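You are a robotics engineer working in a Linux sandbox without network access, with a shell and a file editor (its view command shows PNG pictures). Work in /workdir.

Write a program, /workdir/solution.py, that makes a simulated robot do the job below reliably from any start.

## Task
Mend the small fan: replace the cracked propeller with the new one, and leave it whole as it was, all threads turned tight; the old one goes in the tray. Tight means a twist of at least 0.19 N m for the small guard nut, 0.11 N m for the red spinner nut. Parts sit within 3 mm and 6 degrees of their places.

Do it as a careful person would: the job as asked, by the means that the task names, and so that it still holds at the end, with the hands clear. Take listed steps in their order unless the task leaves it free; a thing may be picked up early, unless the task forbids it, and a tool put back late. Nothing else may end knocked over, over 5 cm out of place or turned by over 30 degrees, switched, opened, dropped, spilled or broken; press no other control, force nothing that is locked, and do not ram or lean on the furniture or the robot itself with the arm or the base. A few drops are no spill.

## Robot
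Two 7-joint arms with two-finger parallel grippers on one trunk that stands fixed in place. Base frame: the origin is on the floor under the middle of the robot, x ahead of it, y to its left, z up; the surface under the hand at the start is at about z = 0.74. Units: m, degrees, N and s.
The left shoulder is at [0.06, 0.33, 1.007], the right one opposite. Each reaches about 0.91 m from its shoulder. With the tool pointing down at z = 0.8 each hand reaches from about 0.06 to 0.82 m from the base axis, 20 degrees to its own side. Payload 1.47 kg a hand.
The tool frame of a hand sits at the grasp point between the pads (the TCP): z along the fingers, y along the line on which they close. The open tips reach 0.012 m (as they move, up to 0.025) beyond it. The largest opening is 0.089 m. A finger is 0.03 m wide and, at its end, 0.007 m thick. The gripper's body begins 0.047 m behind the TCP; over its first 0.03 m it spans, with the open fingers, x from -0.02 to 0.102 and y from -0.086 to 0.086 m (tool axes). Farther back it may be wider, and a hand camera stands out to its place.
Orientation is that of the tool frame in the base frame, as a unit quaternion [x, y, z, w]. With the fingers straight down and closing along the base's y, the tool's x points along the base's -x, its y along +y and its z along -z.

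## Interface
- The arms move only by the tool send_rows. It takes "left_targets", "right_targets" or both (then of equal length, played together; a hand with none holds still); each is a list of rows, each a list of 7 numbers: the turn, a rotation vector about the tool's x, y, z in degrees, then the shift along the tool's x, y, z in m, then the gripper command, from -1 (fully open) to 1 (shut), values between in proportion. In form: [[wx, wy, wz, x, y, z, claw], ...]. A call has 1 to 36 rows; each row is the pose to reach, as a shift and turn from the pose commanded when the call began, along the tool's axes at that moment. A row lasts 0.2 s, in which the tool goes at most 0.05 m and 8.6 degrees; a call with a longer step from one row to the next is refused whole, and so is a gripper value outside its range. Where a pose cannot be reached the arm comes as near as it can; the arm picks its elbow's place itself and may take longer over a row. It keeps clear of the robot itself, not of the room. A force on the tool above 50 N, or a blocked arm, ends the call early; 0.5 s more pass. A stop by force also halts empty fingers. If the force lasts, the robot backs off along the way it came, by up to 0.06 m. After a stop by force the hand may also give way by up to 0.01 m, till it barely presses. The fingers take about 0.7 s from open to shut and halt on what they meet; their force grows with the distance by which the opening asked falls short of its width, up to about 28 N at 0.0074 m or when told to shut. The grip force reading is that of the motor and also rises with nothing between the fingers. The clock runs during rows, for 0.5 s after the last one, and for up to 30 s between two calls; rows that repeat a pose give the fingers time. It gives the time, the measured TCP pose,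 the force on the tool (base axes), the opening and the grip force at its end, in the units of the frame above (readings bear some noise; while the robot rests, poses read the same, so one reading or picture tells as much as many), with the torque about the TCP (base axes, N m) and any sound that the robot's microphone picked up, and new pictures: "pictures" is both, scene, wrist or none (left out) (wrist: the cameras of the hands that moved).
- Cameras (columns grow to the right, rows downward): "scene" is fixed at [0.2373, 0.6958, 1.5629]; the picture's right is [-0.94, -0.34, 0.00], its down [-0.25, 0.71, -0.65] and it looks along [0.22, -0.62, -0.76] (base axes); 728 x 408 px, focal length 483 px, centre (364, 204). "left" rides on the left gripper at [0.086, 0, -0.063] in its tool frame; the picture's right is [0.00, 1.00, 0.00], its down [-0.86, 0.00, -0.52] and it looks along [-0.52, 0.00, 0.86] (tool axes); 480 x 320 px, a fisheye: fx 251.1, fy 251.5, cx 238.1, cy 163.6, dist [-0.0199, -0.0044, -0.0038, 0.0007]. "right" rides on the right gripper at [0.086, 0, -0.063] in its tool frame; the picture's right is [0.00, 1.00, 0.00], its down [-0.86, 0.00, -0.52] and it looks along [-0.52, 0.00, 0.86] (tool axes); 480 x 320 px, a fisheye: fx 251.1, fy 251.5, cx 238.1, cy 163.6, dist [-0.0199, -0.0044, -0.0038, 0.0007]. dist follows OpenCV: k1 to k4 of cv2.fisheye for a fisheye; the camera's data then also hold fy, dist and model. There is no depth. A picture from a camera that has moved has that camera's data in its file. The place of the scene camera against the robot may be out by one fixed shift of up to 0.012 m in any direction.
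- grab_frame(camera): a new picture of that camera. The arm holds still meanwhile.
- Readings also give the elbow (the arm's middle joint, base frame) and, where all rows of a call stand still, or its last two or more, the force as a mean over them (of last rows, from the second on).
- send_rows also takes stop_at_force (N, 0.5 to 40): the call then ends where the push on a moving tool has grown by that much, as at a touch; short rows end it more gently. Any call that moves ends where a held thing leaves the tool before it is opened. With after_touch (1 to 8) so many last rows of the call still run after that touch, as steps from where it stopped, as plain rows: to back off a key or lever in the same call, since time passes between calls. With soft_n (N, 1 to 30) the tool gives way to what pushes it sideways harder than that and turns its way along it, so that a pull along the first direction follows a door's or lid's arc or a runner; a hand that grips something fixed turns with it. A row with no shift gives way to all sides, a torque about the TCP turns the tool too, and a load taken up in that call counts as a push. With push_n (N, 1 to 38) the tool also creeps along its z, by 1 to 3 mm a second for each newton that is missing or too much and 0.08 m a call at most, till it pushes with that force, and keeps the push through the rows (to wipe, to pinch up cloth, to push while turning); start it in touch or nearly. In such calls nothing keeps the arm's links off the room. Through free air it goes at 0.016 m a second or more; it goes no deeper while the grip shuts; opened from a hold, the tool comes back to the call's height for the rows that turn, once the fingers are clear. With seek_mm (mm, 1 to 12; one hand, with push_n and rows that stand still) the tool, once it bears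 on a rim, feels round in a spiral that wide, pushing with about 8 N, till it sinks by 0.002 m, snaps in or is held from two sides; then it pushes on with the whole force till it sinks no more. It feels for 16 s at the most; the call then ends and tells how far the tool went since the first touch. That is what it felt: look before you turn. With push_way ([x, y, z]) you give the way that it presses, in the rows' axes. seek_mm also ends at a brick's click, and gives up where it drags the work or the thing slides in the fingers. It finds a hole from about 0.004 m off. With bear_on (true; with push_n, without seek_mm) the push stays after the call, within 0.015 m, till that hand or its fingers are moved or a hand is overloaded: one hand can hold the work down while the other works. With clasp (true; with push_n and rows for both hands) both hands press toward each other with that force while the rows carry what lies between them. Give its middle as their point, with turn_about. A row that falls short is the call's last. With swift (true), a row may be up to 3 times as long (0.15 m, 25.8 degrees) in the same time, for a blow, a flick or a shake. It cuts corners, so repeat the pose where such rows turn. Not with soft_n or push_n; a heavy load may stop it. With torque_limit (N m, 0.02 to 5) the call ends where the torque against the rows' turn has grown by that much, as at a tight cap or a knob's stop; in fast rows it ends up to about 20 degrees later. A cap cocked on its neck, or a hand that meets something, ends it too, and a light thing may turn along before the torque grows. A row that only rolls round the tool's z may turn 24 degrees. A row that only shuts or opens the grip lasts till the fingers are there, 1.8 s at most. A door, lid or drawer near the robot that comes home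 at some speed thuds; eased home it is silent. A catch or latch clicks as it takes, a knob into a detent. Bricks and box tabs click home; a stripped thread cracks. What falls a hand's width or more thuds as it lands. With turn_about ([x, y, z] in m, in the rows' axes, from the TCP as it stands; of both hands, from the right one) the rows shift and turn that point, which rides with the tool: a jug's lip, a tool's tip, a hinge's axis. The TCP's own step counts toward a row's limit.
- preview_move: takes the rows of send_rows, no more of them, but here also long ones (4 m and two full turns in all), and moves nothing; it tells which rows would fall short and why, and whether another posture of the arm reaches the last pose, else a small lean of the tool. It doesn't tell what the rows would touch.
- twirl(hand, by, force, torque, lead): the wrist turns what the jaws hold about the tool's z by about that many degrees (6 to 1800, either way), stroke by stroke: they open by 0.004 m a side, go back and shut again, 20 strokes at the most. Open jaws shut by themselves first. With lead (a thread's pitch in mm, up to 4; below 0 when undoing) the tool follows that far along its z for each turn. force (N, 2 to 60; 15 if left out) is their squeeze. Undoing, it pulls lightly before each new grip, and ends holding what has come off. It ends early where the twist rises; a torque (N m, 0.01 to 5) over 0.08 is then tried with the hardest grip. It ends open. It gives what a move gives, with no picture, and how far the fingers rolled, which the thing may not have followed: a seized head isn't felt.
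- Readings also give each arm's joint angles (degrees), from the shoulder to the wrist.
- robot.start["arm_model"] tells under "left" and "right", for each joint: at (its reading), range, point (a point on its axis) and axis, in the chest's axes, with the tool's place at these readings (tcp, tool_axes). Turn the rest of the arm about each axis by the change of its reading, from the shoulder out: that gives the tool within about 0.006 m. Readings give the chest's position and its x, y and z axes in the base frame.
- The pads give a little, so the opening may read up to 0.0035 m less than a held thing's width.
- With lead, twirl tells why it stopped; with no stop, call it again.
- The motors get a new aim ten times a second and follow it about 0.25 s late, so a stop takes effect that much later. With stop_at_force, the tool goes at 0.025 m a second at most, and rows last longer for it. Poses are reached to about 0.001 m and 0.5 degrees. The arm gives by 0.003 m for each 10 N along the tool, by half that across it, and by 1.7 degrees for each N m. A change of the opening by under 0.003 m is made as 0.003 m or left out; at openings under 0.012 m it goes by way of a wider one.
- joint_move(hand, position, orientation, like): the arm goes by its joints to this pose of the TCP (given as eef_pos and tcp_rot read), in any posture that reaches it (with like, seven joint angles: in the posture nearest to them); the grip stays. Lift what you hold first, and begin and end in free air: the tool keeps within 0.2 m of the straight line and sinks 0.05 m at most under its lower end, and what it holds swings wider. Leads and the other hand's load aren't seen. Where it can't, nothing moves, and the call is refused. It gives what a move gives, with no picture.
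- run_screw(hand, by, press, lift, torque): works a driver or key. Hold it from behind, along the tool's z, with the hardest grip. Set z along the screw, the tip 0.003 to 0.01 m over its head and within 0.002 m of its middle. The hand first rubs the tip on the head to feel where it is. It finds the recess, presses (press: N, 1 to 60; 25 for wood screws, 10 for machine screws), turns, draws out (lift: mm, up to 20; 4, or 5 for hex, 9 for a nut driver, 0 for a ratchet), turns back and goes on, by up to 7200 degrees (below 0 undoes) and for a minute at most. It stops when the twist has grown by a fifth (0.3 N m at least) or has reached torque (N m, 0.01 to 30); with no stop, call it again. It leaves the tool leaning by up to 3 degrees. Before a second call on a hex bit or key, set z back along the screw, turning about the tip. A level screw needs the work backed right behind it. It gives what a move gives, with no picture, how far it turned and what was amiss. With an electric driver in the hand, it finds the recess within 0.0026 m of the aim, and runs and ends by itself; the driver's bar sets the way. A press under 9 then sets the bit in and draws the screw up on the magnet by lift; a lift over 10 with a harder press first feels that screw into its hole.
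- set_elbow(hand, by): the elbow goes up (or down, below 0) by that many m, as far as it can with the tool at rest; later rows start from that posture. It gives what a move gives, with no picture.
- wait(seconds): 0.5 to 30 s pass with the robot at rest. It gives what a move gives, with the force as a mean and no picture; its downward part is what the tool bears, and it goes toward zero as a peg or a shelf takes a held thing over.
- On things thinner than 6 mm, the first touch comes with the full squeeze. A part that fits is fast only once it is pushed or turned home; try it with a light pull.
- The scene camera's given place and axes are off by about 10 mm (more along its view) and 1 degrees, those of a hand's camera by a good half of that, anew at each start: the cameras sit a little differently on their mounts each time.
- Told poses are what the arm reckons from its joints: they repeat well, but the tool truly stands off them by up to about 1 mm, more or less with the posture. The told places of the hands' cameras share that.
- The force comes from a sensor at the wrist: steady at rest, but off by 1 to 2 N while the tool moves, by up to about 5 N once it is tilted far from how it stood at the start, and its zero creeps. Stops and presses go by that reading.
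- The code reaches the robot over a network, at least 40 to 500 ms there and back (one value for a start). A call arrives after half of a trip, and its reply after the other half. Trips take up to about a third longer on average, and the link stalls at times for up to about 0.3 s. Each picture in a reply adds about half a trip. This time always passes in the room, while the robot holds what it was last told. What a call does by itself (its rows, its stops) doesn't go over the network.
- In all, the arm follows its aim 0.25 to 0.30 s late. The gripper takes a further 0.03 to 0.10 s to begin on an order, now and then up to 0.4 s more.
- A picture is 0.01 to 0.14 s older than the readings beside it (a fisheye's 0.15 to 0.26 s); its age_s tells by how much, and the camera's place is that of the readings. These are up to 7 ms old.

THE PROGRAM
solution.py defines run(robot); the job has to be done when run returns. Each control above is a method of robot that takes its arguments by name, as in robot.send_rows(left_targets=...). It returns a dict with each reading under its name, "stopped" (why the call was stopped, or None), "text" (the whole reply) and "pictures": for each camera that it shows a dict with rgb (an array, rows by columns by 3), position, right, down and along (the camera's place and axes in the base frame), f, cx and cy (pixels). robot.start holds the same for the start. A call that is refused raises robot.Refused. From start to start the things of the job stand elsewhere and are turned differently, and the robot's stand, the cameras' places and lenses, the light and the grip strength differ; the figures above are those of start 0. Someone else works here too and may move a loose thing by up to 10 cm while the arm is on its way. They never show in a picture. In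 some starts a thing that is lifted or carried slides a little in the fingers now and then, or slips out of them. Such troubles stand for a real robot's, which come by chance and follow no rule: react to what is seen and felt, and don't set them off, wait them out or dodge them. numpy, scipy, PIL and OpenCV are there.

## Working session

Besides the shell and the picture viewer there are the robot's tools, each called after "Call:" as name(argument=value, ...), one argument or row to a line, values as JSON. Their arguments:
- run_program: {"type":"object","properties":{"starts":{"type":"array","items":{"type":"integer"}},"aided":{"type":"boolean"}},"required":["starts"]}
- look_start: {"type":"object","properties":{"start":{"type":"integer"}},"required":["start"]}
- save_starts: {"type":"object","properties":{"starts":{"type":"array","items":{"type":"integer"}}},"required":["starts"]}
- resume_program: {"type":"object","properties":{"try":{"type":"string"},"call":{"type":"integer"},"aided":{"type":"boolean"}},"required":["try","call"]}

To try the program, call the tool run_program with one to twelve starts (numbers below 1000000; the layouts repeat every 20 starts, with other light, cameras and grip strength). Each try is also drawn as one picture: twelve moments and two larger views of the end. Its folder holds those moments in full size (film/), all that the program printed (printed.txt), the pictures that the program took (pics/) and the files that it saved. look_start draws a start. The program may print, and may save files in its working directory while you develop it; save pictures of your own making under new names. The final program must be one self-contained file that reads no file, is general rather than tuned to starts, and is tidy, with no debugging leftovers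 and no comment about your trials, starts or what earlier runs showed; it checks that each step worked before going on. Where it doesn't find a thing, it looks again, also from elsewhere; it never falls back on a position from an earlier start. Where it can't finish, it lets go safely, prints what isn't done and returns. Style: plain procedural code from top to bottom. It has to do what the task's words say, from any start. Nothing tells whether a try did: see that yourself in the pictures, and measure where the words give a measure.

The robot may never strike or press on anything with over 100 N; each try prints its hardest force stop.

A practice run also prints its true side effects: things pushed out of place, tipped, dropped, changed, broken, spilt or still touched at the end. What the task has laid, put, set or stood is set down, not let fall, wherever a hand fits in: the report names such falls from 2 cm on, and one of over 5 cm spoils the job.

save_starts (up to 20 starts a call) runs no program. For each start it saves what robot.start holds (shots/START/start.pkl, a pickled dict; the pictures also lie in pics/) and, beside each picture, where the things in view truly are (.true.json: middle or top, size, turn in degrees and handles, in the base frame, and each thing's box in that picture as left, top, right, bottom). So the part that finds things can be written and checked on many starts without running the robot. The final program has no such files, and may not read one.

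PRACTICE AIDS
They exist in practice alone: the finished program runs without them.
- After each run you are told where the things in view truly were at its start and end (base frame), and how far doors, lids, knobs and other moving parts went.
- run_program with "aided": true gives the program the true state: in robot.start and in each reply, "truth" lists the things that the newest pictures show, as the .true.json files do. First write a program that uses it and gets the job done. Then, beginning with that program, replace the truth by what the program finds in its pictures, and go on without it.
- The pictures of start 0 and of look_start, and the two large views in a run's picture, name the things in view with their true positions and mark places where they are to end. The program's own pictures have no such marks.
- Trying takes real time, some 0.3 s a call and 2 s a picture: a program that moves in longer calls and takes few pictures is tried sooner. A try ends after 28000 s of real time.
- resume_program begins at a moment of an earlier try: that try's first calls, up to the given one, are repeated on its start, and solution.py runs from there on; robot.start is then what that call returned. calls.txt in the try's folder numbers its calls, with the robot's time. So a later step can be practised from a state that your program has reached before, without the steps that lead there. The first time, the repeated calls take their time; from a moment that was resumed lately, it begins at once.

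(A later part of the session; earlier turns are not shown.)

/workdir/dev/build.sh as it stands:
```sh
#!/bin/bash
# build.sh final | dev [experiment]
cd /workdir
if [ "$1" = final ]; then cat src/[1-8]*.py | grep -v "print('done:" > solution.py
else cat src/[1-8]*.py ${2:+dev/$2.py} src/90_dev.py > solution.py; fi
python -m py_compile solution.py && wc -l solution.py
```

Call:
resume_program(
  try="053_start205",
  call=165,
  aided=true,
)

```text
start 205: the program ran to its end; ended at 650 s after 89 calls; force stops 0; side effects: none; picture: runs/054_start205/film.png
truly, at the start (base frame, m): new propeller middle [0.587, 0.399, 0.757], turned -84.0 degrees; small front guard middle [0.565, 0.03, 0.9], turned -90.0 degrees; small rear guard middle [0.565, 0.03, 0.855], turned -90.0 degrees; red spinner nut middle [0.555, 0.03, 0.9], turned -90.0 degrees; black guard pin middle [0.682, 0.03, 0.876], turned -90.0 degrees; black guard pin middle [0.491, 0.14, 0.876], turned -90.0 degrees; black guard pin middle [0.491, -0.08, 0.876], turned -90.0 degrees; cracked propeller middle [0.555, 0.02, 0.874], turned -90.0 degrees; guard scrap top [0.6, -0.248, 0.744], turned -93.0 degrees
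truly, at the end (base frame, m): new propeller middle [0.587, 0.399, 0.757], turned -84.0 degrees; small front guard middle [0.447, 0.276, 0.77], turned -90.0 degrees; small rear guard middle [0.565, 0.03, 0.855], turned -90.0 degrees; red spinner nut middle [0.408, -0.456, 0.749], turned 14.0 degrees; black guard pin middle [0.395, -0.152, 0.757], turned 180.0 degrees; black guard pin middle [0.394, -0.186, 0.757], turned -120.0 degrees; black guard pin middle [0.395, -0.217, 0.757], turned -60.0 degrees; cracked propeller middle [0.555, 0.02, 0.874], turned -90.0 degrees; guard scrap top [0.6, -0.248, 0.744], turned -93.0 degrees; rubber cord bush middle [0.485, 0.72, 0.755], turned -90.0 degrees; red fibre washer middle [0.41, 0.78, 0.751], turned -90.0 degrees; yellow cross screwdriver middle [0.619, 0.725, 0.848], turned 83.0 degrees
recovered [ 0.40697097 -0.45521875  0.7576134 ] [ 0.40830106 -0.45380603  0.7576134 ]
```

Call:
resume_program(
  try="053_start216",
  call=164,
  aided=true,
)

```text
start 216: the program ran to its end; ended at 851 s after 178 calls; force stops 0; side effects: guard spinner on the floor; picture: runs/055_start216/film.png
truly, at the start (base frame, m): new propeller middle [0.481, 0.244, 0.757], turned -68.0 degrees; small front guard middle [0.515, 0.03, 0.9], turned -90.0 degrees; small rear guard middle [0.515, 0.03, 0.855], turned -90.0 degrees; small guard nut middle [0.505, 0.03, 0.842], turned -90.0 degrees; red spinner nut middle [0.505, 0.03, 0.9], turned -90.0 degrees; black guard pin middle [0.632, 0.03, 0.876], turned -90.0 degrees; black guard pin middle [0.441, 0.14, 0.876], turned -90.0 degrees; black guard pin middle [0.442, -0.08, 0.876], turned -90.0 degrees; cracked propeller middle [0.505, 0.02, 0.874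], turned -90.0 degrees; guard scrap top [0.568, -0.268, 0.744], turned -74.0 degrees
truly, at the end (base frame, m): new propeller middle [0.481, 0.244, 0.757], turned -68.0 degrees; small front guard middle [0.432, 0.491, 0.77], turned -91.0 degrees; small rear guard middle [0.515, 0.03, 0.855], turned -90.0 degrees; small guard nut middle [0.505, 0.03, 0.842], turned -90.0 degrees; red spinner nut middle [-0.467, -0.81, 0.009], turned 147.0 degrees; black guard pin middle [0.344, -0.153, 0.757], turned -159.0 degrees; black guard pin middle [0.345, -0.185, 0.757], turned -121.0 degrees; black guard pin middle [0.345, -0.216, 0.757], turned -60.0 degrees; cracked propeller middle [0.554, -0.265, 0.761], turned 131.0 degrees; guard scrap top [0.568, -0.268, 0.744], turned -74.0 degrees; yellow cross screwdriver middle [0.569, 0.725, 0.848], turned 83.0 degrees
the held thing slipped out; trying again
CRASH Missing('the fallen spinner nut was not found')
```

```bash
cd /workdir && grep -v "views_round\|survey" runs/055_start216/log.txt | cut -c1-230 | head -60; grep PRINT runs/054_start205/log.txt | cut -c1-200
```

```text
PRINT t=514.5 done: search spinner nut 2.6354 [0.4497, -0.3545, 0.7596]
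PRINT t=533.5 done: turning spot 0.1216 [-0.154, -0.472, 0.008] -81.2007
PRINT t=533.5 done: grab -0.0031 right 15.0 [0.0, 0.0, -1.0]
#30 t535.6 R recover_spinner/grab/set_fingers  p [0.5046, -0.3511, 1.1194] fac -90.1 tilt 0.2 F [0.2, -0.1, 0.3] Tz 0.0 w 0.0576 J -3 -5 0 87 
#31 t538.6 R recover_spinner/grab/reach joint_move p [0.4496, -0.3541, 1.0489] fac 15.1 tilt 0.2 F [0.1, 0.1, 0.2] Tz 0.01 w 0.0576 J -3 -17 0 -18 
#32 t539.8 R recover_spinner/grab/move  p [0.4503, -0.3542, 0.9687] fac 14.9 tilt 0.0 F [0.2, -0.5, 0.3] Tz 0.01 w 0.058 J -3 -15 0 -18 
#33 t542.1 R recover_spinner/grab/move  p [0.4494, -0.3544, 0.9295] fac 14.9 tilt 0.0 F [0.1, 0.0, 0.4] Tz 0.01 w 0.0576 J -3 -12 0 -18 
#34 t546.3 R recover_spinner/grab/shift  p [0.4499, -0.3544, 0.8485] fac 14.9 tilt 0.0 F [0.0, -0.6, 0.5] Tz 0.0 w 0.0576 J -2 -4 0 -18 
#35 t551.9 R recover_spinner/grab/shift  p [0.4497, -0.3544, 0.7799] fac 15.1 tilt 0.1 F [0.1, -0.2, 0.6] Tz 0.0 w 0.0576 J -2 6 0 -18 
#36 t553.3 R recover_spinner/grab/set_fingers  p [0.4496, -0.3544, 0.78] fac 15.1 tilt 0.1 F [0.2, -0.3, 0.4] Tz 0.0 w 0.0283 J -2 6 0 -18 
#37 t556.1 R recover_spinner/grab/lift/shift  p [0.4498, -0.3544, 0.8499] fac 14.9 tilt 0.1 F [-0.1, -0.4, 0.3] Tz 0.0 w 0.0283 J -2 -4 0 -18 
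#38 t557.7 R recover_spinner/turn_small/lay/move  p [0.4494, -0.3548, 1.0008] fac 14.9 tilt 0.1 F [0.1, -0.1, 0.0] Tz 0.0 w 0.0283 J -2 -16 0 -18 
#39 t561.0 R recover_spinner/turn_small/lay/travel/move  p [0.3506, -0.4432, 1.0003] fac -81.2 tilt 0.2 F [-0.2, 0.3, 0.6] Tz 0.0 w 0.0283 J -24 -32 2 58 
#40 t562.0 R recover_spinner/turn_small/lay/move  p [0.3511, -0.4428, 0.973] fac -81.1 tilt 0.0 F [-0.2, -0.5, 0.7] Tz -0.01 w 0.0283 J -24 -31 3 58 
#41 t569.6 R recover_spinner/turn_small/lay/move  p [0.351, -0.4423, 0.8063] fac -81.1 tilt 0.0 F [0.2, -0.4, 0.1] Tz 0.0 w 0.0283 J -24 -11 3 58 
#42 t572.6 R recover_spinner/turn_small/lay/touch/shift  p [0.3513, -0.4427, 0.78] fac -81.1 tilt 0.0 F [0.0, -0.3, 1.0] Tz 0.0 w 0.0283 J -24 -6 4 59 ['stopped in row 11 (right hand): TOUCH']
#43 t573.7 R recover_spinner/turn_small/lay/let_go/set_fingers  p [0.3514, -0.4427, 0.7799] fac -81.1 tilt 0.0 F [0.1, -0.3, 0.2] Tz 0.0 w 0.0416 J -24 -6 4 59 
#44 t575.5 R recover_spinner/turn_small/lay/let_go/shift  p [0.3506, -0.4425, 0.8408] fac -81.2 tilt 0.1 F [0.1, -0.3, 0.3] Tz 0.0 w 0.0416 J -24 -18 3 58 
#45 t577.5 R recover_spinner/turn_small/lie_of/view_from/travel/move  p [0.3403, -0.3737, 0.9872] fac -81.2 tilt 0.1 F [0.2, -0.5, -0.2] Tz 0.0 w 0.0416 J -20 -39 9 66 
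#46 t584.3 R recover_spinner/turn_small/lie_of/view_from/travel/move  p [0.34, -0.3736, 0.8479] fac -81.1 tilt 0.2 F [0.0, -0.4, 0.4] Tz 0.01 w 0.0416 J -19 -26 12 66 
#47 pic p013 right recover_spinner/turn_small/lie_of/view_from/look
PRINT t=584.3 done: lie 2807 0.7472 [0.0076, 0.0077] [0.3511, -0.4401, 0.7471]
#48 t585.9 R recover_spinner/turn_small/grip_small/set_fingers  p [0.3399, -0.3737, 0.8479] fac -81.1 tilt 0.2 F [0.0, -0.4, 0.4] Tz 0.0 w 0.0476 J -19 -26 12 66 
#49 t587.0 R recover_spinner/turn_small/grip_small/move  p [0.3484, -0.4225, 0.8682] fac -81.2 tilt 0.3 F [0.2, -0.3, 0.6] Tz -0.01 w 0.0476 J -24 -24 6 60 
#50 t589.6 R recover_spinner/turn_small/grip_small/move  p [0.3488, -0.4226, 0.8687] fac -81.3 tilt 65.3 F [-0.1, -0.3, 0.5] Tz 0.02 w 0.0476 J -55 -38 81 131 
#51 t593.4 R recover_spinner/turn_small/grip_small/move  p [0.3484, -0.4216, 0.7973] fac -80.9 tilt 64.8 F [-0.3, -0.8, 0.3] Tz 0.05 w 0.0476 J -76 -43 106 141 
#52 t596.4 R recover_spinner/turn_small/grip_small/lower/shift  p [0.3482, -0.4219, 0.7685] fac -80.8 tilt 64.8 F [0.1, -0.1, 0.5] Tz 0.0 w 0.0476 J -84 -47 115 145 
#53 t598.2 R recover_spinner/turn_small/grip_small/lower/shift  p [0.3479, -0.4221, 0.7637] fac -80.8 tilt 64.8 F [0.2, -0.3, 0.7] Tz -0.01 w 0.0476 J -85 -47 116 145 ['stopped in row 6 (right hand): TOUCH']
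#54 t599.2 R recover_spinner/turn_small/grip_small/shift  p [0.3477, -0.4222, 0.7646] fac -80.9 tilt 64.8 F [-0.1, -0.5, 0.4] Tz 0.02 w 0.0476 J -84 -47 116 145 
#55 t600.6 R recover_spinner/turn_small/grip_small/set_fingers  p [0.3477, -0.4222, 0.7645] fac -80.9 tilt 64.8 F [0.1, -0.5, 0.5] Tz 0.0 w 0.0283 J -84 -47 116 145 
#56 t602.2 R recover_spinner/turn_small/grip_small/shift  p [0.3478, -0.4223, 0.8053] fac -80.9 tilt 64.8 F [0.1, -0.4, 0.2] Tz -0.01 w 0.0283 J -74 -42 104 140 
#57 t603.4 R recover_spinner/turn_small/lay/move  p [0.3477, -0.4224, 0.8684] fac -81.0 tilt 64.7 F [-0.2, -0.6, -0.2] Tz 0.03 w 0.0283 J -54 -38 80 131 
#58 t606.6 R recover_spinner/turn_small/lay/travel/move  p [0.354, -0.4602, 0.8689] fac -81.1 tilt 24.9 F [0.3, -0.9, 0.4] Tz 0.0 w 0.0283 J -25 -6 -10 35 
#59 t610.1 R recover_spinner/turn_small/lay/move  p [0.352, -0.4603, 0.8042] fac -81.2 tilt 24.9 F [0.0, -0.4, 0.7] Tz 0.0 w 0.0283 J -24 2 -10 29 
#60 t613.3 R recover_spinner/turn_small/lay/touch/shift  p [0.3529, -0.4599, 0.7736] fac -81.2 tilt 24.9 F [-0.2, -0.5, 0.3] Tz -0.03 w 0.0283 J -24 7 -9 26 ['stopped in row 13 (right hand): TOUCH']
#61 t614.5 R recover_spinner/turn_small/lay/let_go/set_fingers  p [0.353, -0.4598, 0.7736] fac -81.2 tilt 24.9 F [-0.3, -0.6, 0.2] Tz -0.03 w 0.0428 J -24 7 -9 26 
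#62 t616.3 R recover_spinner/turn_small/lay/let_go/shift  p [0.3527, -0.4599, 0.8336] fac -81.2 tilt 24.9 F [0.0, -0.3, 0.3] Tz 0.0 w 0.0428 J -24 -2 -10 32 
#63 t618.7 R recover_spinner/turn_small/lie_of/view_from/travel/move  p [0.3404, -0.374, 0.9881] fac -81.3 tilt 0.5 F [-0.1, -0.2, 0.5] Tz 0.0 w 0.0428 J -20 -38 9 66 
#64 t625.5 R recover_spinner/turn_small/lie_of/view_from/travel/move  p [0.3409, -0.3729, 0.8478] fac -81.2 tilt 0.3 F [0.1, -0.1, 0.0] Tz 0.01 w 0.0428 J -20 -26 12 66 
#65 pic p014 right recover_spinner/turn_small/lie_of/view_from/look
PRINT t=625.5 done: lie 1973 1.0818 [0.0054, 0.0084] [0.346, -0.4461, 0.7471]
#66 t627.0 R recover_spinner/turn_small/grip_small/set_fingers  p [0.3409, -0.3729, 0.848] fac -81.2 tilt 0.3 F [0.0, -0.1, 0.1] Tz 0.0 w 0.0476 J -20 -26 12 66 
#67 t628.2 R recover_spinner/turn_small/grip_small/move  p [0.3438, -0.4287, 0.8684] fac -81.2 tilt 0.6 F [-0.4, -0.3, 0.3] Tz 0.01 w 0.0476 J -25 -25 6 58 
#68 t630.8 R recover_spinner/turn_small/grip_small/move  p [0.344, -0.4281, 0.8682] fac -82.8 tilt 65.2 F [0.1, -0.5, 0.3] Tz 0.01 w 0.0476 J -55 -40 82 129 
#69 t634.5 R recover_spinner/turn_small/grip_small/move  p [0.3432, -0.4288, 0.7982] fac -82.4 tilt 65.1 F [0.1, 0.0, 0.5] Tz -0.01 w 0.0476 J -76 -44 106 140 
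#70 t637.5 R recover_spinner/turn_small/grip_small/lower/shift  p [0.3445, -0.4272, 0.7683] fac -82.4 tilt 65.1 F [-0.1, -0.1, 0.1] Tz 0.01 w 0.0476 J -83 -48 115 143 
#71 t639.3 R recover_spinner/turn_small/grip_small/lower/shift  p [0.3433, -0.4288, 0.7635] fac -82.4 tilt 65.1 F [-0.1, -0.1, 0.4] Tz 0.02 w 0.0476 J -84 -49 116 143 ['stopped in row 5 (right hand): TOUCH']
#72 t640.3 R recover_spinner/turn_small/grip_small/shift  p [0.3433, -0.4289, 0.7648] fac -82.4 tilt 65.1 F [0.2, -0.2, 0.2] Tz -0.02 w 0.0476 J -84 -49 116 143 
#73 t641.7 R recover_spinner/turn_small/grip_small/set_fingers  p [0.3432, -0.4289, 0.7647] fac -82.4 tilt 65.1 F [0.1, -0.2, 0.3] Tz -0.01 w 0.03 J -84 -49 116 143 
#74 t643.4 R recover_spinner/turn_small/grip_small/shift  p [0.3435, -0.4289, 0.8056] fac -82.4 tilt 65.1 F [0.1, -0.5, 0.6] Tz 0.0 w 0.03 J -74 -44 104 138 
#75 t644.5 R recover_spinner/turn_small/lay/move  p [0.3431, -0.4289, 0.8683] fac -82.3 tilt 65.0 F [0.1, -0.3, -0.1] Tz 0.0 w 0.03 J -55 -40 81 129 
#76 t646.3 R recover_spinner/turn_small/lay/travel/move  p [0.3484, -0.4428, 0.8675] fac -82.1 tilt 23.4 F [0.0, -0.4, 0.9] Tz 0.0 w 0.0 J -34 -30 26 83 ['heard: thud', 'stopped in row 6 (right hand): the held thing left the tool;
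PRINT t=646.3 the held thing slipped out; trying again
#77 t649.1 R put_back/shift  p [0.3452, -0.4228, 0.9138] fac -82.1 tilt 23.5 F [0.3, -0.7, 0.4] Tz -0.01 w 0.0 J -28 -38 24 80 ['heard: thud, thud, thud, thud']
PRINT t=681.3 done: search spinner nut 0.0944 [0.6244, -0.3018, 0.7546]
PRINT t=698.9 done: search spinner nut 0.1157 [0.6334, -0.3048, 0.7496]
#104 t701.4 R recover_spinner/search/work_with/rest/reach joint_move p [0.2997, -0.5301, 1.0887] fac -127.4 tilt 0.3 F [-0.2, 0.2, 0.5] Tz -0.01 w 0.0888 J -42 -32 1 86 
PRINT t=713.6 done: search spinner nut 0.1363 [0.6214, -0.2088, 0.7496]
#112 t716.7 L recover_spinner/uncover_spinner/discard_old_propeller/take_old_propeller_off/work_with/rest/reach joint_move p [0.301, 0.5298, 1.0885] fac 113.5 tilt 0.1 F [-1.5, -0.4, -0.8] Tz -0.02 w 0.0888 J -39 -32 0 74 
#116 t726.6 R recover_spinner/uncover_spinner/discard_old_propeller/take_old_propeller_off/view_from/travel/move  p [0.5045, 0.0303, 1.0316] fac 119.1 tilt 0.4 F [-0.2, -0.5, 0.4] Tz -0.01 w 0.0888 J 9 22 38 -71 
PRINT t=499.1 done: search spinner nut 0.9845 [0.5154, -0.1715, 0.7556]
PRINT t=516.0 done: turning spot 0.12 [-0.154, -0.488, 0.008] 14.4124
PRINT t=516.0 done: grab -0.0018 right -0.0 [0.0, 0.0, -1.0]
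PRINT t=564.8 done: lie 3047 0.9953 [0.0077, 0.0079] [0.3965, -0.4573, 0.7464]
PRINT t=604.5 done: lie 2098 1.0658 [0.0053, 0.0083] [0.4022, -0.461, 0.7464]
PRINT t=643.0 done: lie 2722 1.0865 [0.0073, 0.0074] [0.407, -0.4552, 0.7464]
PRINT t=648.2 recovered [0.407, -0.4552, 0.7576] [0.4083, -0.4538, 0.7576]
```

```bash
cd /workdir && rm -rf src_v12 && cp -r src src_v12 && dev/build.sh final && python dev/lint.py && cp solution.py dev/final_056.py && md5sum solution.py
```

```text
1882 solution.py
unused ['run']
long []
no doc []
48e8e0c35ce6e00dd668bf4b51e00074  solution.py
```

Call:
run_program(
  starts=[700,701,702,703,704,705,706,707,708,709,710,711],
)

```text
start 700: the program ran to its end; ended at 1188 s after 465 calls; force stops 0; side effects: none; picture: runs/056_start700/film.png
truly, at the start (base frame, m): new propeller middle [0.4, 0.251, 0.757], turned -138.0 degrees; small front guard middle [0.465, -0.07, 0.9], turned -90.0 degrees; small rear guard middle [0.465, -0.07, 0.855], turned -90.0 degrees; small guard nut middle [0.455, -0.07, 0.842], turned -90.0 degrees; red spinner nut middle [0.455, -0.07, 0.9], turned -90.0 degrees; black guard pin middle [0.582, -0.07, 0.876], turned -90.0 degrees; black guard pin middle [0.391, 0.04, 0.876], turned -90.0 degrees; black guard pin middle [0.392, -0.18, 0.876], turned -90.0 degrees; cracked propeller middle [0.455, -0.08, 0.874], turned -90.0 degrees; guard scrap top [0.458, -0.363, 0.744], turned -109.0 degrees; tray middle [0.458, -0.363, 0.755], turned -109.0 degrees
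truly, at the end (base frame, m): new propeller middle [0.447, -0.064, 0.874], turned 145.0 degrees; small front guard middle [0.464, -0.07, 0.9], turned -90.0 degrees; small rear guard middle [0.465, -0.07, 0.855], turned -90.0 degrees; red spinner nut middle [0.455, -0.07, 0.9], turned -61.0 degrees; black guard pin middle [0.582, -0.07, 0.875], turned -72.0 degrees; black guard pin middle [0.392, -0.18, 0.876], turned -87.0 degrees; cracked propeller middle [0.462, -0.365, 0.761], turned 165.0 degrees; guard scrap top [0.458, -0.363, 0.744], turned -109.0 degrees; yellow cross screwdriver middle [0.519, 0.625, 0.848], turned 83.0 degrees; rubber cord bush middle [0.385, 0.62, 0.755], turned -90.0 degrees; red fibre washer middle [0.31, 0.68, 0.751], turned -90.0 degrees; grey pivot cap middle [0.385, 0.69, 0.747], turned -90.0 degrees; pointer dial middle [0.465, 0.69, 0.751], turned -60.0 degrees; tray middle [0.458, -0.363, 0.755], turned -109.0 degrees; toothed tilt ring middle [0.32, 0.765, 0.744], turned -90.0 degrees; black capacitor middle [0.395, 0.775, 0.755], turned -96.0 degrees
The fan is mended.

start 701: the program ran to its end; ended at 1463 s after 607 calls; force stops 0; side effects: none; picture: runs/056_start701/film.png
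truly, at the start (base frame, m): new propeller middle [0.54, 0.278, 0.757], turned -117.0 degrees; small front guard middle [0.515, 0.03, 0.9], turned -90.0 degrees; small rear guard middle [0.515, 0.03, 0.855], turned -90.0 degrees; small guard nut middle [0.505, 0.03, 0.842], turned -90.0 degrees; red spinner nut middle [0.505, 0.03, 0.9], turned -90.0 degrees; black guard pin middle [0.632, 0.03, 0.876], turned -90.0 degrees; black guard pin middle [0.441, 0.14, 0.876], turned -90.0 degrees; black guard pin middle [0.441, -0.08, 0.876], turned -90.0 degrees; cracked propeller middle [0.505, 0.02, 0.874], turned -90.0 degrees; guard scrap top [0.673, -0.242, 0.744], turned -95.0 degrees
truly, at the end (base frame, m): new propeller middle [0.504, 0.02, 0.874], turned -93.0 degrees; small front guard middle [0.515, 0.03, 0.9], turned -90.0 degrees; small rear guard middle [0.515, 0.03, 0.855], turned -90.0 degrees; small guard nut middle [0.505, 0.03, 0.842], turned -90.0 degrees; red spinner nut middle [0.505, 0.03, 0.9], turned 110.0 degrees; black guard pin middle [0.632, 0.03, 0.877], turned -88.0 degrees; black guard pin middle [0.442, 0.14, 0.877], turned -92.0 degrees; black guard pin middle [0.442, -0.08, 0.876], turned -89.0 degrees; cracked propeller middle [0.654, -0.23, 0.761], turned 135.0 degrees; guard scrap top [0.673, -0.242, 0.744], turned -95.0 degrees; yellow cross screwdriver middle [0.569, 0.725, 0.848], turned 83.0 degrees; rubber cord bush middle [0.435, 0.72, 0.755], turned -90.0 degrees; red fibre washer middle [0.36, 0.78, 0.751], turned -90.0 degrees; grey pivot cap middle [0.435, 0.79, 0.747], turned -90.0 degrees
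the fingers did not close on the new propeller; trying again
the held thing slipped out; trying again
the held thing slipped out; trying again
The fan is mended.

start 702: the program ran to its end; ended at 1166 s after 465 calls; force stops 0; side effects: none; picture: runs/056_start702/film.png
truly, at the start (base frame, m): new propeller middle [0.535, 0.351, 0.757], turned -134.0 degrees; small front guard middle [0.565, 0.08, 0.9], turned -90.0 degrees; small rear guard middle [0.565, 0.08, 0.855], turned -90.0 degrees; small guard nut middle [0.555, 0.08, 0.842], turned -90.0 degrees; red spinner nut middle [0.555, 0.08, 0.9], turned -90.0 degrees; black guard pin middle [0.682, 0.08, 0.876], turned -90.0 degrees; black guard pin middle [0.491, 0.19, 0.876], turned -90.0 degrees; black guard pin middle [0.491, -0.03, 0.876], turned -90.0 degrees; cracked propeller middle [0.555, 0.07, 0.874], turned -90.0 degrees; guard scrap top [0.639, -0.14, 0.744], turned -97.0 degrees
truly, at the end (base frame, m): new propeller middle [0.546, 0.085, 0.874], turned 152.0 degrees; small front guard middle [0.565, 0.08, 0.9], turned -90.0 degrees; small rear guard middle [0.565, 0.08, 0.855], turned -90.0 degrees; red spinner nut middle [0.555, 0.08, 0.9], turned -30.0 degrees; black guard pin middle [0.682, 0.08, 0.875], turned -89.0 degrees; black guard pin middle [0.492, 0.19, 0.875], turned -91.0 degrees; black guard pin middle [0.492, -0.03, 0.876], turned -87.0 degrees; cracked propeller middle [0.634, -0.142, 0.761], turned 177.0 degrees; guard scrap top [0.639, -0.14, 0.744], turned -97.0 degrees; rubber cord bush middle [0.485, 0.77, 0.755], turned -90.0 degrees
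The fan is mended.

start 703: the program ran to its end; ended at 1216 s after 476 calls; force stops 0; side effects: none; picture: runs/056_start703/film.png
truly, at the start (base frame, m): new propeller middle [0.42, 0.304, 0.757], turned -153.0 degrees; small front guard middle [0.465, 0.03, 0.9], turned -90.0 degrees; small rear guard middle [0.465, 0.03, 0.855], turned -90.0 degrees; small guard nut middle [0.455, 0.03, 0.842], turned -90.0 degrees; red spinner nut middle [0.455, 0.03, 0.9], turned -90.0 degrees; black guard pin middle [0.582, 0.03, 0.876], turned -90.0 degrees; black guard pin middle [0.391, 0.14, 0.876], turned -90.0 degrees; black guard pin middle [0.392, -0.08, 0.876], turned -90.0 degrees; cracked propeller middle [0.455, 0.02, 0.874], turned -90.0 degrees; guard scrap top [0.615, -0.283, 0.744], turned -88.0 degrees; leaflet middle [0.715, 0.226, 0.873], turned -91.0 degrees
truly, at the end (base frame, m): new propeller middle [0.447, 0.036, 0.874], turned 148.0 degrees; small front guard middle [0.465, 0.03, 0.9], turned -90.0 degrees; small rear guard middle [0.465, 0.03, 0.855], turned -90.0 degrees; red spinner nut middle [0.455, 0.03, 0.9], turned -44.0 degrees; black guard pin middle [0.582, 0.03, 0.876], turned -90.0 degrees; black guard pin middle [0.391, 0.14, 0.876], turned -92.0 degrees; black guard pin middle [0.392, -0.08, 0.875], turned -88.0 degrees; cracked propeller middle [0.599, -0.267, 0.761], turned 157.0 degrees; guard scrap top [0.615, -0.283, 0.744], turned -88.0 degrees; yellow cross screwdriver middle [0.519, 0.725, 0.848], turned 83.0 degrees; rubber cord bush middle [0.385, 0.72, 0.755], turned -90.0 degrees; red fibre washer middle [0.31, 0.78, 0.751], turned -90.0 degrees; grey pivot cap middle [0.385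, 0.79, 0.747], turned -90.0 degrees
The fan is mended.

start 704: the program ran to its end; ended at 2253 s after 906 calls; force stops 0; side effects: none; picture: runs/056_start704/film.png
truly, at the start (base frame, m): new propeller middle [0.576, 0.21, 0.757], turned -21.0 degrees; small front guard middle [0.565, -0.07, 0.9], turned -90.0 degrees; small rear guard middle [0.565, -0.07, 0.855], turned -90.0 degrees; red spinner nut middle [0.555, -0.07, 0.9], turned -90.0 degrees; black guard pin middle [0.682, -0.07, 0.876], turned -90.0 degrees; black guard pin middle [0.491, 0.04, 0.876], turned -90.0 degrees; black guard pin middle [0.492, -0.18, 0.876], turned -90.0 degrees; cracked propeller middle [0.555, -0.08, 0.874], turned -90.0 degrees; guard scrap top [0.722, -0.399, 0.744], turned -96.0 degrees
truly, at the end (base frame, m): new propeller middle [0.555, -0.08, 0.874], turned -91.0 degrees; small front guard middle [0.565, -0.07, 0.9], turned -90.0 degrees; small rear guard middle [0.565, -0.07, 0.855], turned -90.0 degrees; small guard nut middle [0.555, -0.07, 0.842], turned -89.0 degrees; red spinner nut middle [0.555, -0.07, 0.9], turned -76.0 degrees; black guard pin middle [0.682, -0.07, 0.875], turned -83.0 degrees; black guard pin middle [0.492, 0.04, 0.876], turned -67.0 degrees; black guard pin middle [0.492, -0.18, 0.875], turned -89.0 degrees; cracked propeller middle [0.704, -0.385, 0.761], turned 135.0 degrees; guard scrap top [0.722, -0.399, 0.744], turned -96.0 degrees; red fibre washer middle [0.41, 0.68, 0.751], turned -90.0 degrees; rubber cord bush middle [0.485, 0.62, 0.755], turned -90.0 degrees; yellow cross screwdriver middle [0.619, 0.625, 0.848], turned 83.0 degrees; grey pivot cap middle [0.485, 0.69, 0.747],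 turned -90.0 degrees; toothed tilt ring middle [0.42, 0.765, 0.744], turned -90.0 degrees
the held thing slipped out; trying again
the held thing slipped out; trying again
the held thing slipped out; trying again
the held thing slipped out; trying again
the held thing slipped out; trying again
The fan is mended.

start 705: the program ran to its end; ended at 1274 s after 475 calls; force stops 0; side effects: none; picture: runs/056_start705/film.png
truly, at the start (base frame, m): new propeller middle [0.587, 0.399, 0.757], turned -84.0 degrees; small front guard middle [0.565, 0.03, 0.9], turned -90.0 degrees; small rear guard middle [0.565, 0.03, 0.855], turned -90.0 degrees; red spinner nut middle [0.555, 0.03, 0.9], turned -90.0 degrees; black guard pin middle [0.682, 0.03, 0.876], turned -90.0 degrees; black guard pin middle [0.491, 0.14, 0.876], turned -90.0 degrees; black guard pin middle [0.491, -0.08, 0.876], turned -90.0 degrees; cracked propeller middle [0.555, 0.02, 0.874], turned -90.0 degrees; guard scrap top [0.6, -0.248, 0.744], turned -93.0 degrees
truly, at the end (base frame, m): new propeller middle [0.556, 0.02, 0.874], turned -87.0 degrees; small front guard middle [0.565, 0.03, 0.9], turned -90.0 degrees; small rear guard middle [0.565, 0.03, 0.855], turned -90.0 degrees; red spinner nut middle [0.555, 0.03, 0.9], turned 92.0 degrees; black guard pin middle [0.682, 0.03, 0.875], turned -91.0 degrees; black guard pin middle [0.492, 0.14, 0.876], turned -91.0 degrees; black guard pin middle [0.492, -0.08, 0.875], turned -89.0 degrees; cracked propeller middle [0.589, -0.234, 0.761], turned 125.0 degrees; guard scrap top [0.6, -0.248, 0.744], turned -93.0 degrees; rubber cord bush middle [0.485, 0.72, 0.755], turned -90.0 degrees; red fibre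 washer middle [0.41, 0.78, 0.751], turned -90.0 degrees; yellow cross screwdriver middle [0.619, 0.725, 0.848], turned 83.0 degrees
The fan is mended.

start 706: the program ran to its end; ended at 1145 s after 463 calls; force stops 0; side effects: none; picture: runs/056_start706/film.png
truly, at the start (base frame, m): new propeller middle [0.511, 0.295, 0.757], turned -5.0 degrees; small front guard middle [0.515, -0.02, 0.9], turned -90.0 degrees; small rear guard middle [0.515, -0.02, 0.855], turned -90.0 degrees; small guard nut middle [0.505, -0.02, 0.842], turned -90.0 degrees; red spinner nut middle [0.505, -0.02, 0.9], turned -90.0 degrees; black guard pin middle [0.632, -0.02, 0.876], turned -90.0 degrees; black guard pin middle [0.441, 0.09, 0.876], turned -90.0 degrees; black guard pin middle [0.442, -0.13, 0.876], turned -90.0 degrees; cracked propeller middle [0.505, -0.03, 0.874], turned -90.0 degrees; guard scrap top [0.484, -0.395, 0.744], turned -124.0 degrees
truly, at the end (base frame, m): new propeller middle [0.504, -0.03, 0.874], turned -95.0 degrees; small front guard middle [0.515, -0.02, 0.9], turned -90.0 degrees; small rear guard middle [0.515, -0.02, 0.855], turned -90.0 degrees; red spinner nut middle [0.505, -0.02, 0.9], turned -66.0 degrees; black guard pin middle [0.632, -0.02, 0.876], turned -89.0 degrees; black guard pin middle [0.441, 0.09, 0.875], turned -91.0 degrees; black guard pin middle [0.442, -0.13, 0.876], turned -89.0 degrees; cracked propeller middle [0.491, -0.41, 0.761], turned -99.0 degrees; guard scrap top [0.484, -0.395, 0.744], turned -124.0 degrees; yellow cross screwdriver middle [0.569, 0.675, 0.848], turned 83.0 degrees; rubber cord bush middle [0.435, 0.67, 0.755], turned -90.0 degrees; red fibre washer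 middle [0.36, 0.73, 0.751], turned -90.0 degrees; tray middle [0.484, -0.395, 0.755], turned -124.0 degrees; grey pivot cap middle [0.435, 0.74, 0.747], turned -90.0 degrees
The fan is mended.

start 707: the program ran to its end; ended at 1168 s after 473 calls; force stops 0; side effects: none; picture: runs/056_start707/film.png
truly, at the start (base frame, m): new propeller middle [0.532, 0.327, 0.757], turned -2.0 degrees; small front guard middle [0.615, 0.03, 0.9], turned -90.0 degrees; small rear guard middle [0.615, 0.03, 0.855], turned -90.0 degrees; small guard nut middle [0.605, 0.03, 0.842], turned -90.0 degrees; red spinner nut middle [0.605, 0.03, 0.9], turned -90.0 degrees; black guard pin middle [0.732, 0.03, 0.876], turned -90.0 degrees; black guard pin middle [0.541, 0.14, 0.876], turned -90.0 degrees; black guard pin middle [0.541, -0.08, 0.876], turned -90.0 degrees; cracked propeller middle [0.605, 0.02, 0.874], turned -90.0 degrees; guard scrap top [0.666, -0.316, 0.744], turned -116.0 degrees
truly, at the end (base frame, m): new propeller middle [0.605, 0.02, 0.874], turned -88.0 degrees; small front guard middle [0.615, 0.031, 0.9], turned -90.0 degrees; small rear guard middle [0.615, 0.03, 0.855], turned -90.0 degrees; red spinner nut middle [0.605, 0.03, 0.9], turned -61.0 degrees; black guard pin middle [0.732, 0.03, 0.877], turned -91.0 degrees; black guard pin middle [0.541, 0.14, 0.875], turned -91.0 degrees; black guard pin middle [0.542, -0.08, 0.875], turned -89.0 degrees; cracked propeller middle [0.667, -0.317, 0.761], turned 155.0 degrees; guard scrap top [0.666, -0.316, 0.744], turned -116.0 degrees; rubber cord bush middle [0.535, 0.72, 0.755], turned -90.0 degrees
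The fan is mended.

start 708: the program ran to its end; ended at 1298 s after 506 calls; force stops 0; side effects: none; picture: runs/056_start708/film.png
truly, at the start (base frame, m): new propeller middle [0.499, 0.286, 0.757], turned 6.0 degrees; small front guard middle [0.565, 0.03, 0.9], turned -90.0 degrees; small rear guard middle [0.565, 0.03, 0.855], turned -90.0 degrees; small guard nut middle [0.555, 0.03, 0.842], turned -90.0 degrees; red spinner nut middle [0.555, 0.03, 0.9], turned -90.0 degrees; black guard pin middle [0.682, 0.03, 0.876], turned -90.0 degrees; black guard pin middle [0.491, 0.14, 0.876], turned -90.0 degrees; black guard pin middle [0.491, -0.08, 0.876], turned -90.0 degrees; cracked propeller middle [0.555, 0.02, 0.874], turned -90.0 degrees; guard scrap top [0.689, -0.236, 0.744], turned -85.0 degrees
truly, at the end (base frame, m): new propeller middle [0.563, 0.035, 0.874], turned 31.0 degrees; small front guard middle [0.565, 0.03, 0.9], turned -90.0 degrees; small rear guard middle [0.565, 0.03, 0.855], turned -90.0 degrees; red spinner nut middle [0.555, 0.03, 0.9], turned 106.0 degrees; black guard pin middle [0.682, 0.03, 0.877], turned -90.0 degrees; black guard pin middle [0.492, 0.14, 0.875], turned -91.0 degrees; black guard pin middle [0.492, -0.08, 0.875], turned -89.0 degrees; cracked propeller middle [0.675, -0.224, 0.761], turned 144.0 degrees; guard scrap top [0.689, -0.236, 0.744], turned -85.0 degrees; rubber cord bush middle [0.485, 0.72, 0.755], turned -90.0 degrees; red fibre washer middle [0.41, 0.78, 0.751], turned -90.0 degrees; yellow cross screwdriver middle [0.619, 0.725, 0.848], turned 83.0 degrees
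The fan is mended.

start 709: the program ran to its end; ended at 1215 s after 479 calls; force stops 0; side effects: none; picture: runs/056_start709/film.png
truly, at the start (base frame, m): new propeller middle [0.377, 0.289, 0.757], turned 108.0 degrees; small front guard middle [0.465, -0.07, 0.9], turned -90.0 degrees; small rear guard middle [0.465, -0.07, 0.855], turned -90.0 degrees; small guard nut middle [0.455, -0.07, 0.842], turned -90.0 degrees; red spinner nut middle [0.455, -0.07, 0.9], turned -90.0 degrees; black guard pin middle [0.582, -0.07, 0.876], turned -90.0 degrees; black guard pin middle [0.391, 0.04, 0.876], turned -90.0 degrees; black guard pin middle [0.392, -0.18, 0.876], turned -90.0 degrees; cracked propeller middle [0.455, -0.08, 0.874], turned -90.0 degrees; guard scrap top [0.526, -0.342, 0.744], turned -58.0 degrees
truly, at the end (base frame, m): new propeller middle [0.464, -0.065, 0.874], turned 28.0 degrees; small front guard middle [0.464, -0.07, 0.9], turned -90.0 degrees; small rear guard middle [0.465, -0.07, 0.855], turned -90.0 degrees; small guard nut middle [0.455, -0.07, 0.842], turned -89.0 degrees; red spinner nut middle [0.455, -0.07, 0.9], turned 121.0 degrees; black guard pin middle [0.582, -0.07, 0.876], turned -90.0 degrees; black guard pin middle [0.391, 0.04, 0.877], turned -91.0 degrees; black guard pin middle [0.392, -0.18, 0.877], turned -89.0 degrees; cracked propeller middle [0.51, -0.343, 0.761], turned 150.0 degrees; guard scrap top [0.527, -0.342, 0.744], turned -58.0 degrees; yellow cross screwdriver middle [0.519, 0.625, 0.848], turned 83.0 degrees; rubber cord bush middle [0.385, 0.62, 0.755], turned -90.0 degrees; red fibre washer middle [0.31, 0.68, 0.751], turned -90.0 degrees; grey pivot cap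 middle [0.385, 0.69, 0.747], turned -90.0 degrees; toothed tilt ring middle [0.32, 0.765, 0.744], turned -90.0 degrees; black capacitor middle [0.395, 0.775, 0.755], turned -96.0 degrees
the held thing slipped out; trying again
The fan is mended.

start 710: the program ran to its end; ended at 2383 s after 975 calls; force stops 0; side effects: none; picture: runs/056_start710/film.png
truly, at the start (base frame, m): new propeller middle [0.436, 0.39, 0.757], turned 157.0 degrees; small front guard middle [0.465, 0.03, 0.9], turned -90.0 degrees; small rear guard middle [0.465, 0.03, 0.855], turned -90.0 degrees; small guard nut middle [0.455, 0.03, 0.842], turned -90.0 degrees; black guard pin middle [0.582, 0.03, 0.876], turned -90.0 degrees; black guard pin middle [0.391, 0.14, 0.876], turned -90.0 degrees; black guard pin middle [0.391, -0.08, 0.876], turned -90.0 degrees; cracked propeller middle [0.455, 0.02, 0.874], turned -90.0 degrees; guard scrap top [0.463, -0.192, 0.744], turned -91.0 degrees
truly, at the end (base frame, m): new propeller middle [0.447, 0.035, 0.874], turned 146.0 degrees; small front guard middle [0.453, 0.311, 0.77], turned -92.0 degrees; small rear guard middle [0.465, 0.03, 0.855], turned -90.0 degrees; small guard nut middle [0.455, 0.03, 0.842], turned -90.0 degrees; red spinner nut middle [0.455, 0.03, 0.9], turned 135.0 degrees; black guard pin middle [0.296, -0.153, 0.757], turned -165.0 degrees; black guard pin middle [0.295, -0.185, 0.757], turned -122.0 degrees; black guard pin middle [0.295, -0.218, 0.757], turned -57.0 degrees; cracked propeller middle [0.477, -0.202, 0.761], turned -66.0 degrees; guard scrap top [0.463, -0.192, 0.744], turned -91.0 degrees; yellow cross screwdriver middle [0.519, 0.725, 0.848], turned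 83.0 degrees; red fibre washer middle [0.31, 0.78, 0.751], turned -90.0 degrees; grey pivot cap middle [0.385, 0.79, 0.747], turned -90.0 degrees
the front guard is not down in its seat; trying again
the front guard is not down in its seat; trying again
the front guard is not down in its seat; trying again
the front guard is not down in its seat; trying again
the front guard is not down in its seat; trying again
Stopped: too many tries have failed. Not done: fit the front guard; press the guard pins home.

start 711: the program ran to its end; ended at 1246 s after 453 calls; force stops 0; side effects: none; picture: runs/056_start711/film.png
truly, at the start (base frame, m): new propeller middle [0.485, 0.367, 0.757], turned -70.0 degrees; small front guard middle [0.565, 0.08, 0.9], turned -90.0 degrees; small rear guard middle [0.565, 0.08, 0.855], turned -90.0 degrees; red spinner nut middle [0.555, 0.08, 0.9], turned -90.0 degrees; black guard pin middle [0.682, 0.08, 0.876], turned -90.0 degrees; black guard pin middle [0.491, 0.19, 0.876], turned -90.0 degrees; black guard pin middle [0.491, -0.03, 0.876], turned -90.0 degrees; cracked propeller middle [0.555, 0.07, 0.874], turned -90.0 degrees; guard scrap top [0.679, -0.274, 0.744], turned -89.0 degrees
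truly, at the end (base frame, m): new propeller middle [0.554, 0.07, 0.874], turned -93.0 degrees; small front guard middle [0.565, 0.08, 0.9], turned -90.0 degrees; small rear guard middle [0.565, 0.08, 0.855], turned -90.0 degrees; red spinner nut middle [0.555, 0.08, 0.9], turned 112.0 degrees; black guard pin middle [0.682, 0.08, 0.876], turned -90.0 degrees; black guard pin middle [0.492, 0.19, 0.875], turned -90.0 degrees; black guard pin middle [0.492, -0.03, 0.876], turned -89.0 degrees; cracked propeller middle [0.66, -0.259, 0.761], turned 140.0 degrees; guard scrap top [0.679, -0.274, 0.744], turned -89.0 degrees; rubber cord bush middle [0.485, 0.77, 0.755], turned -90.0 degrees
The fan is mended.
```

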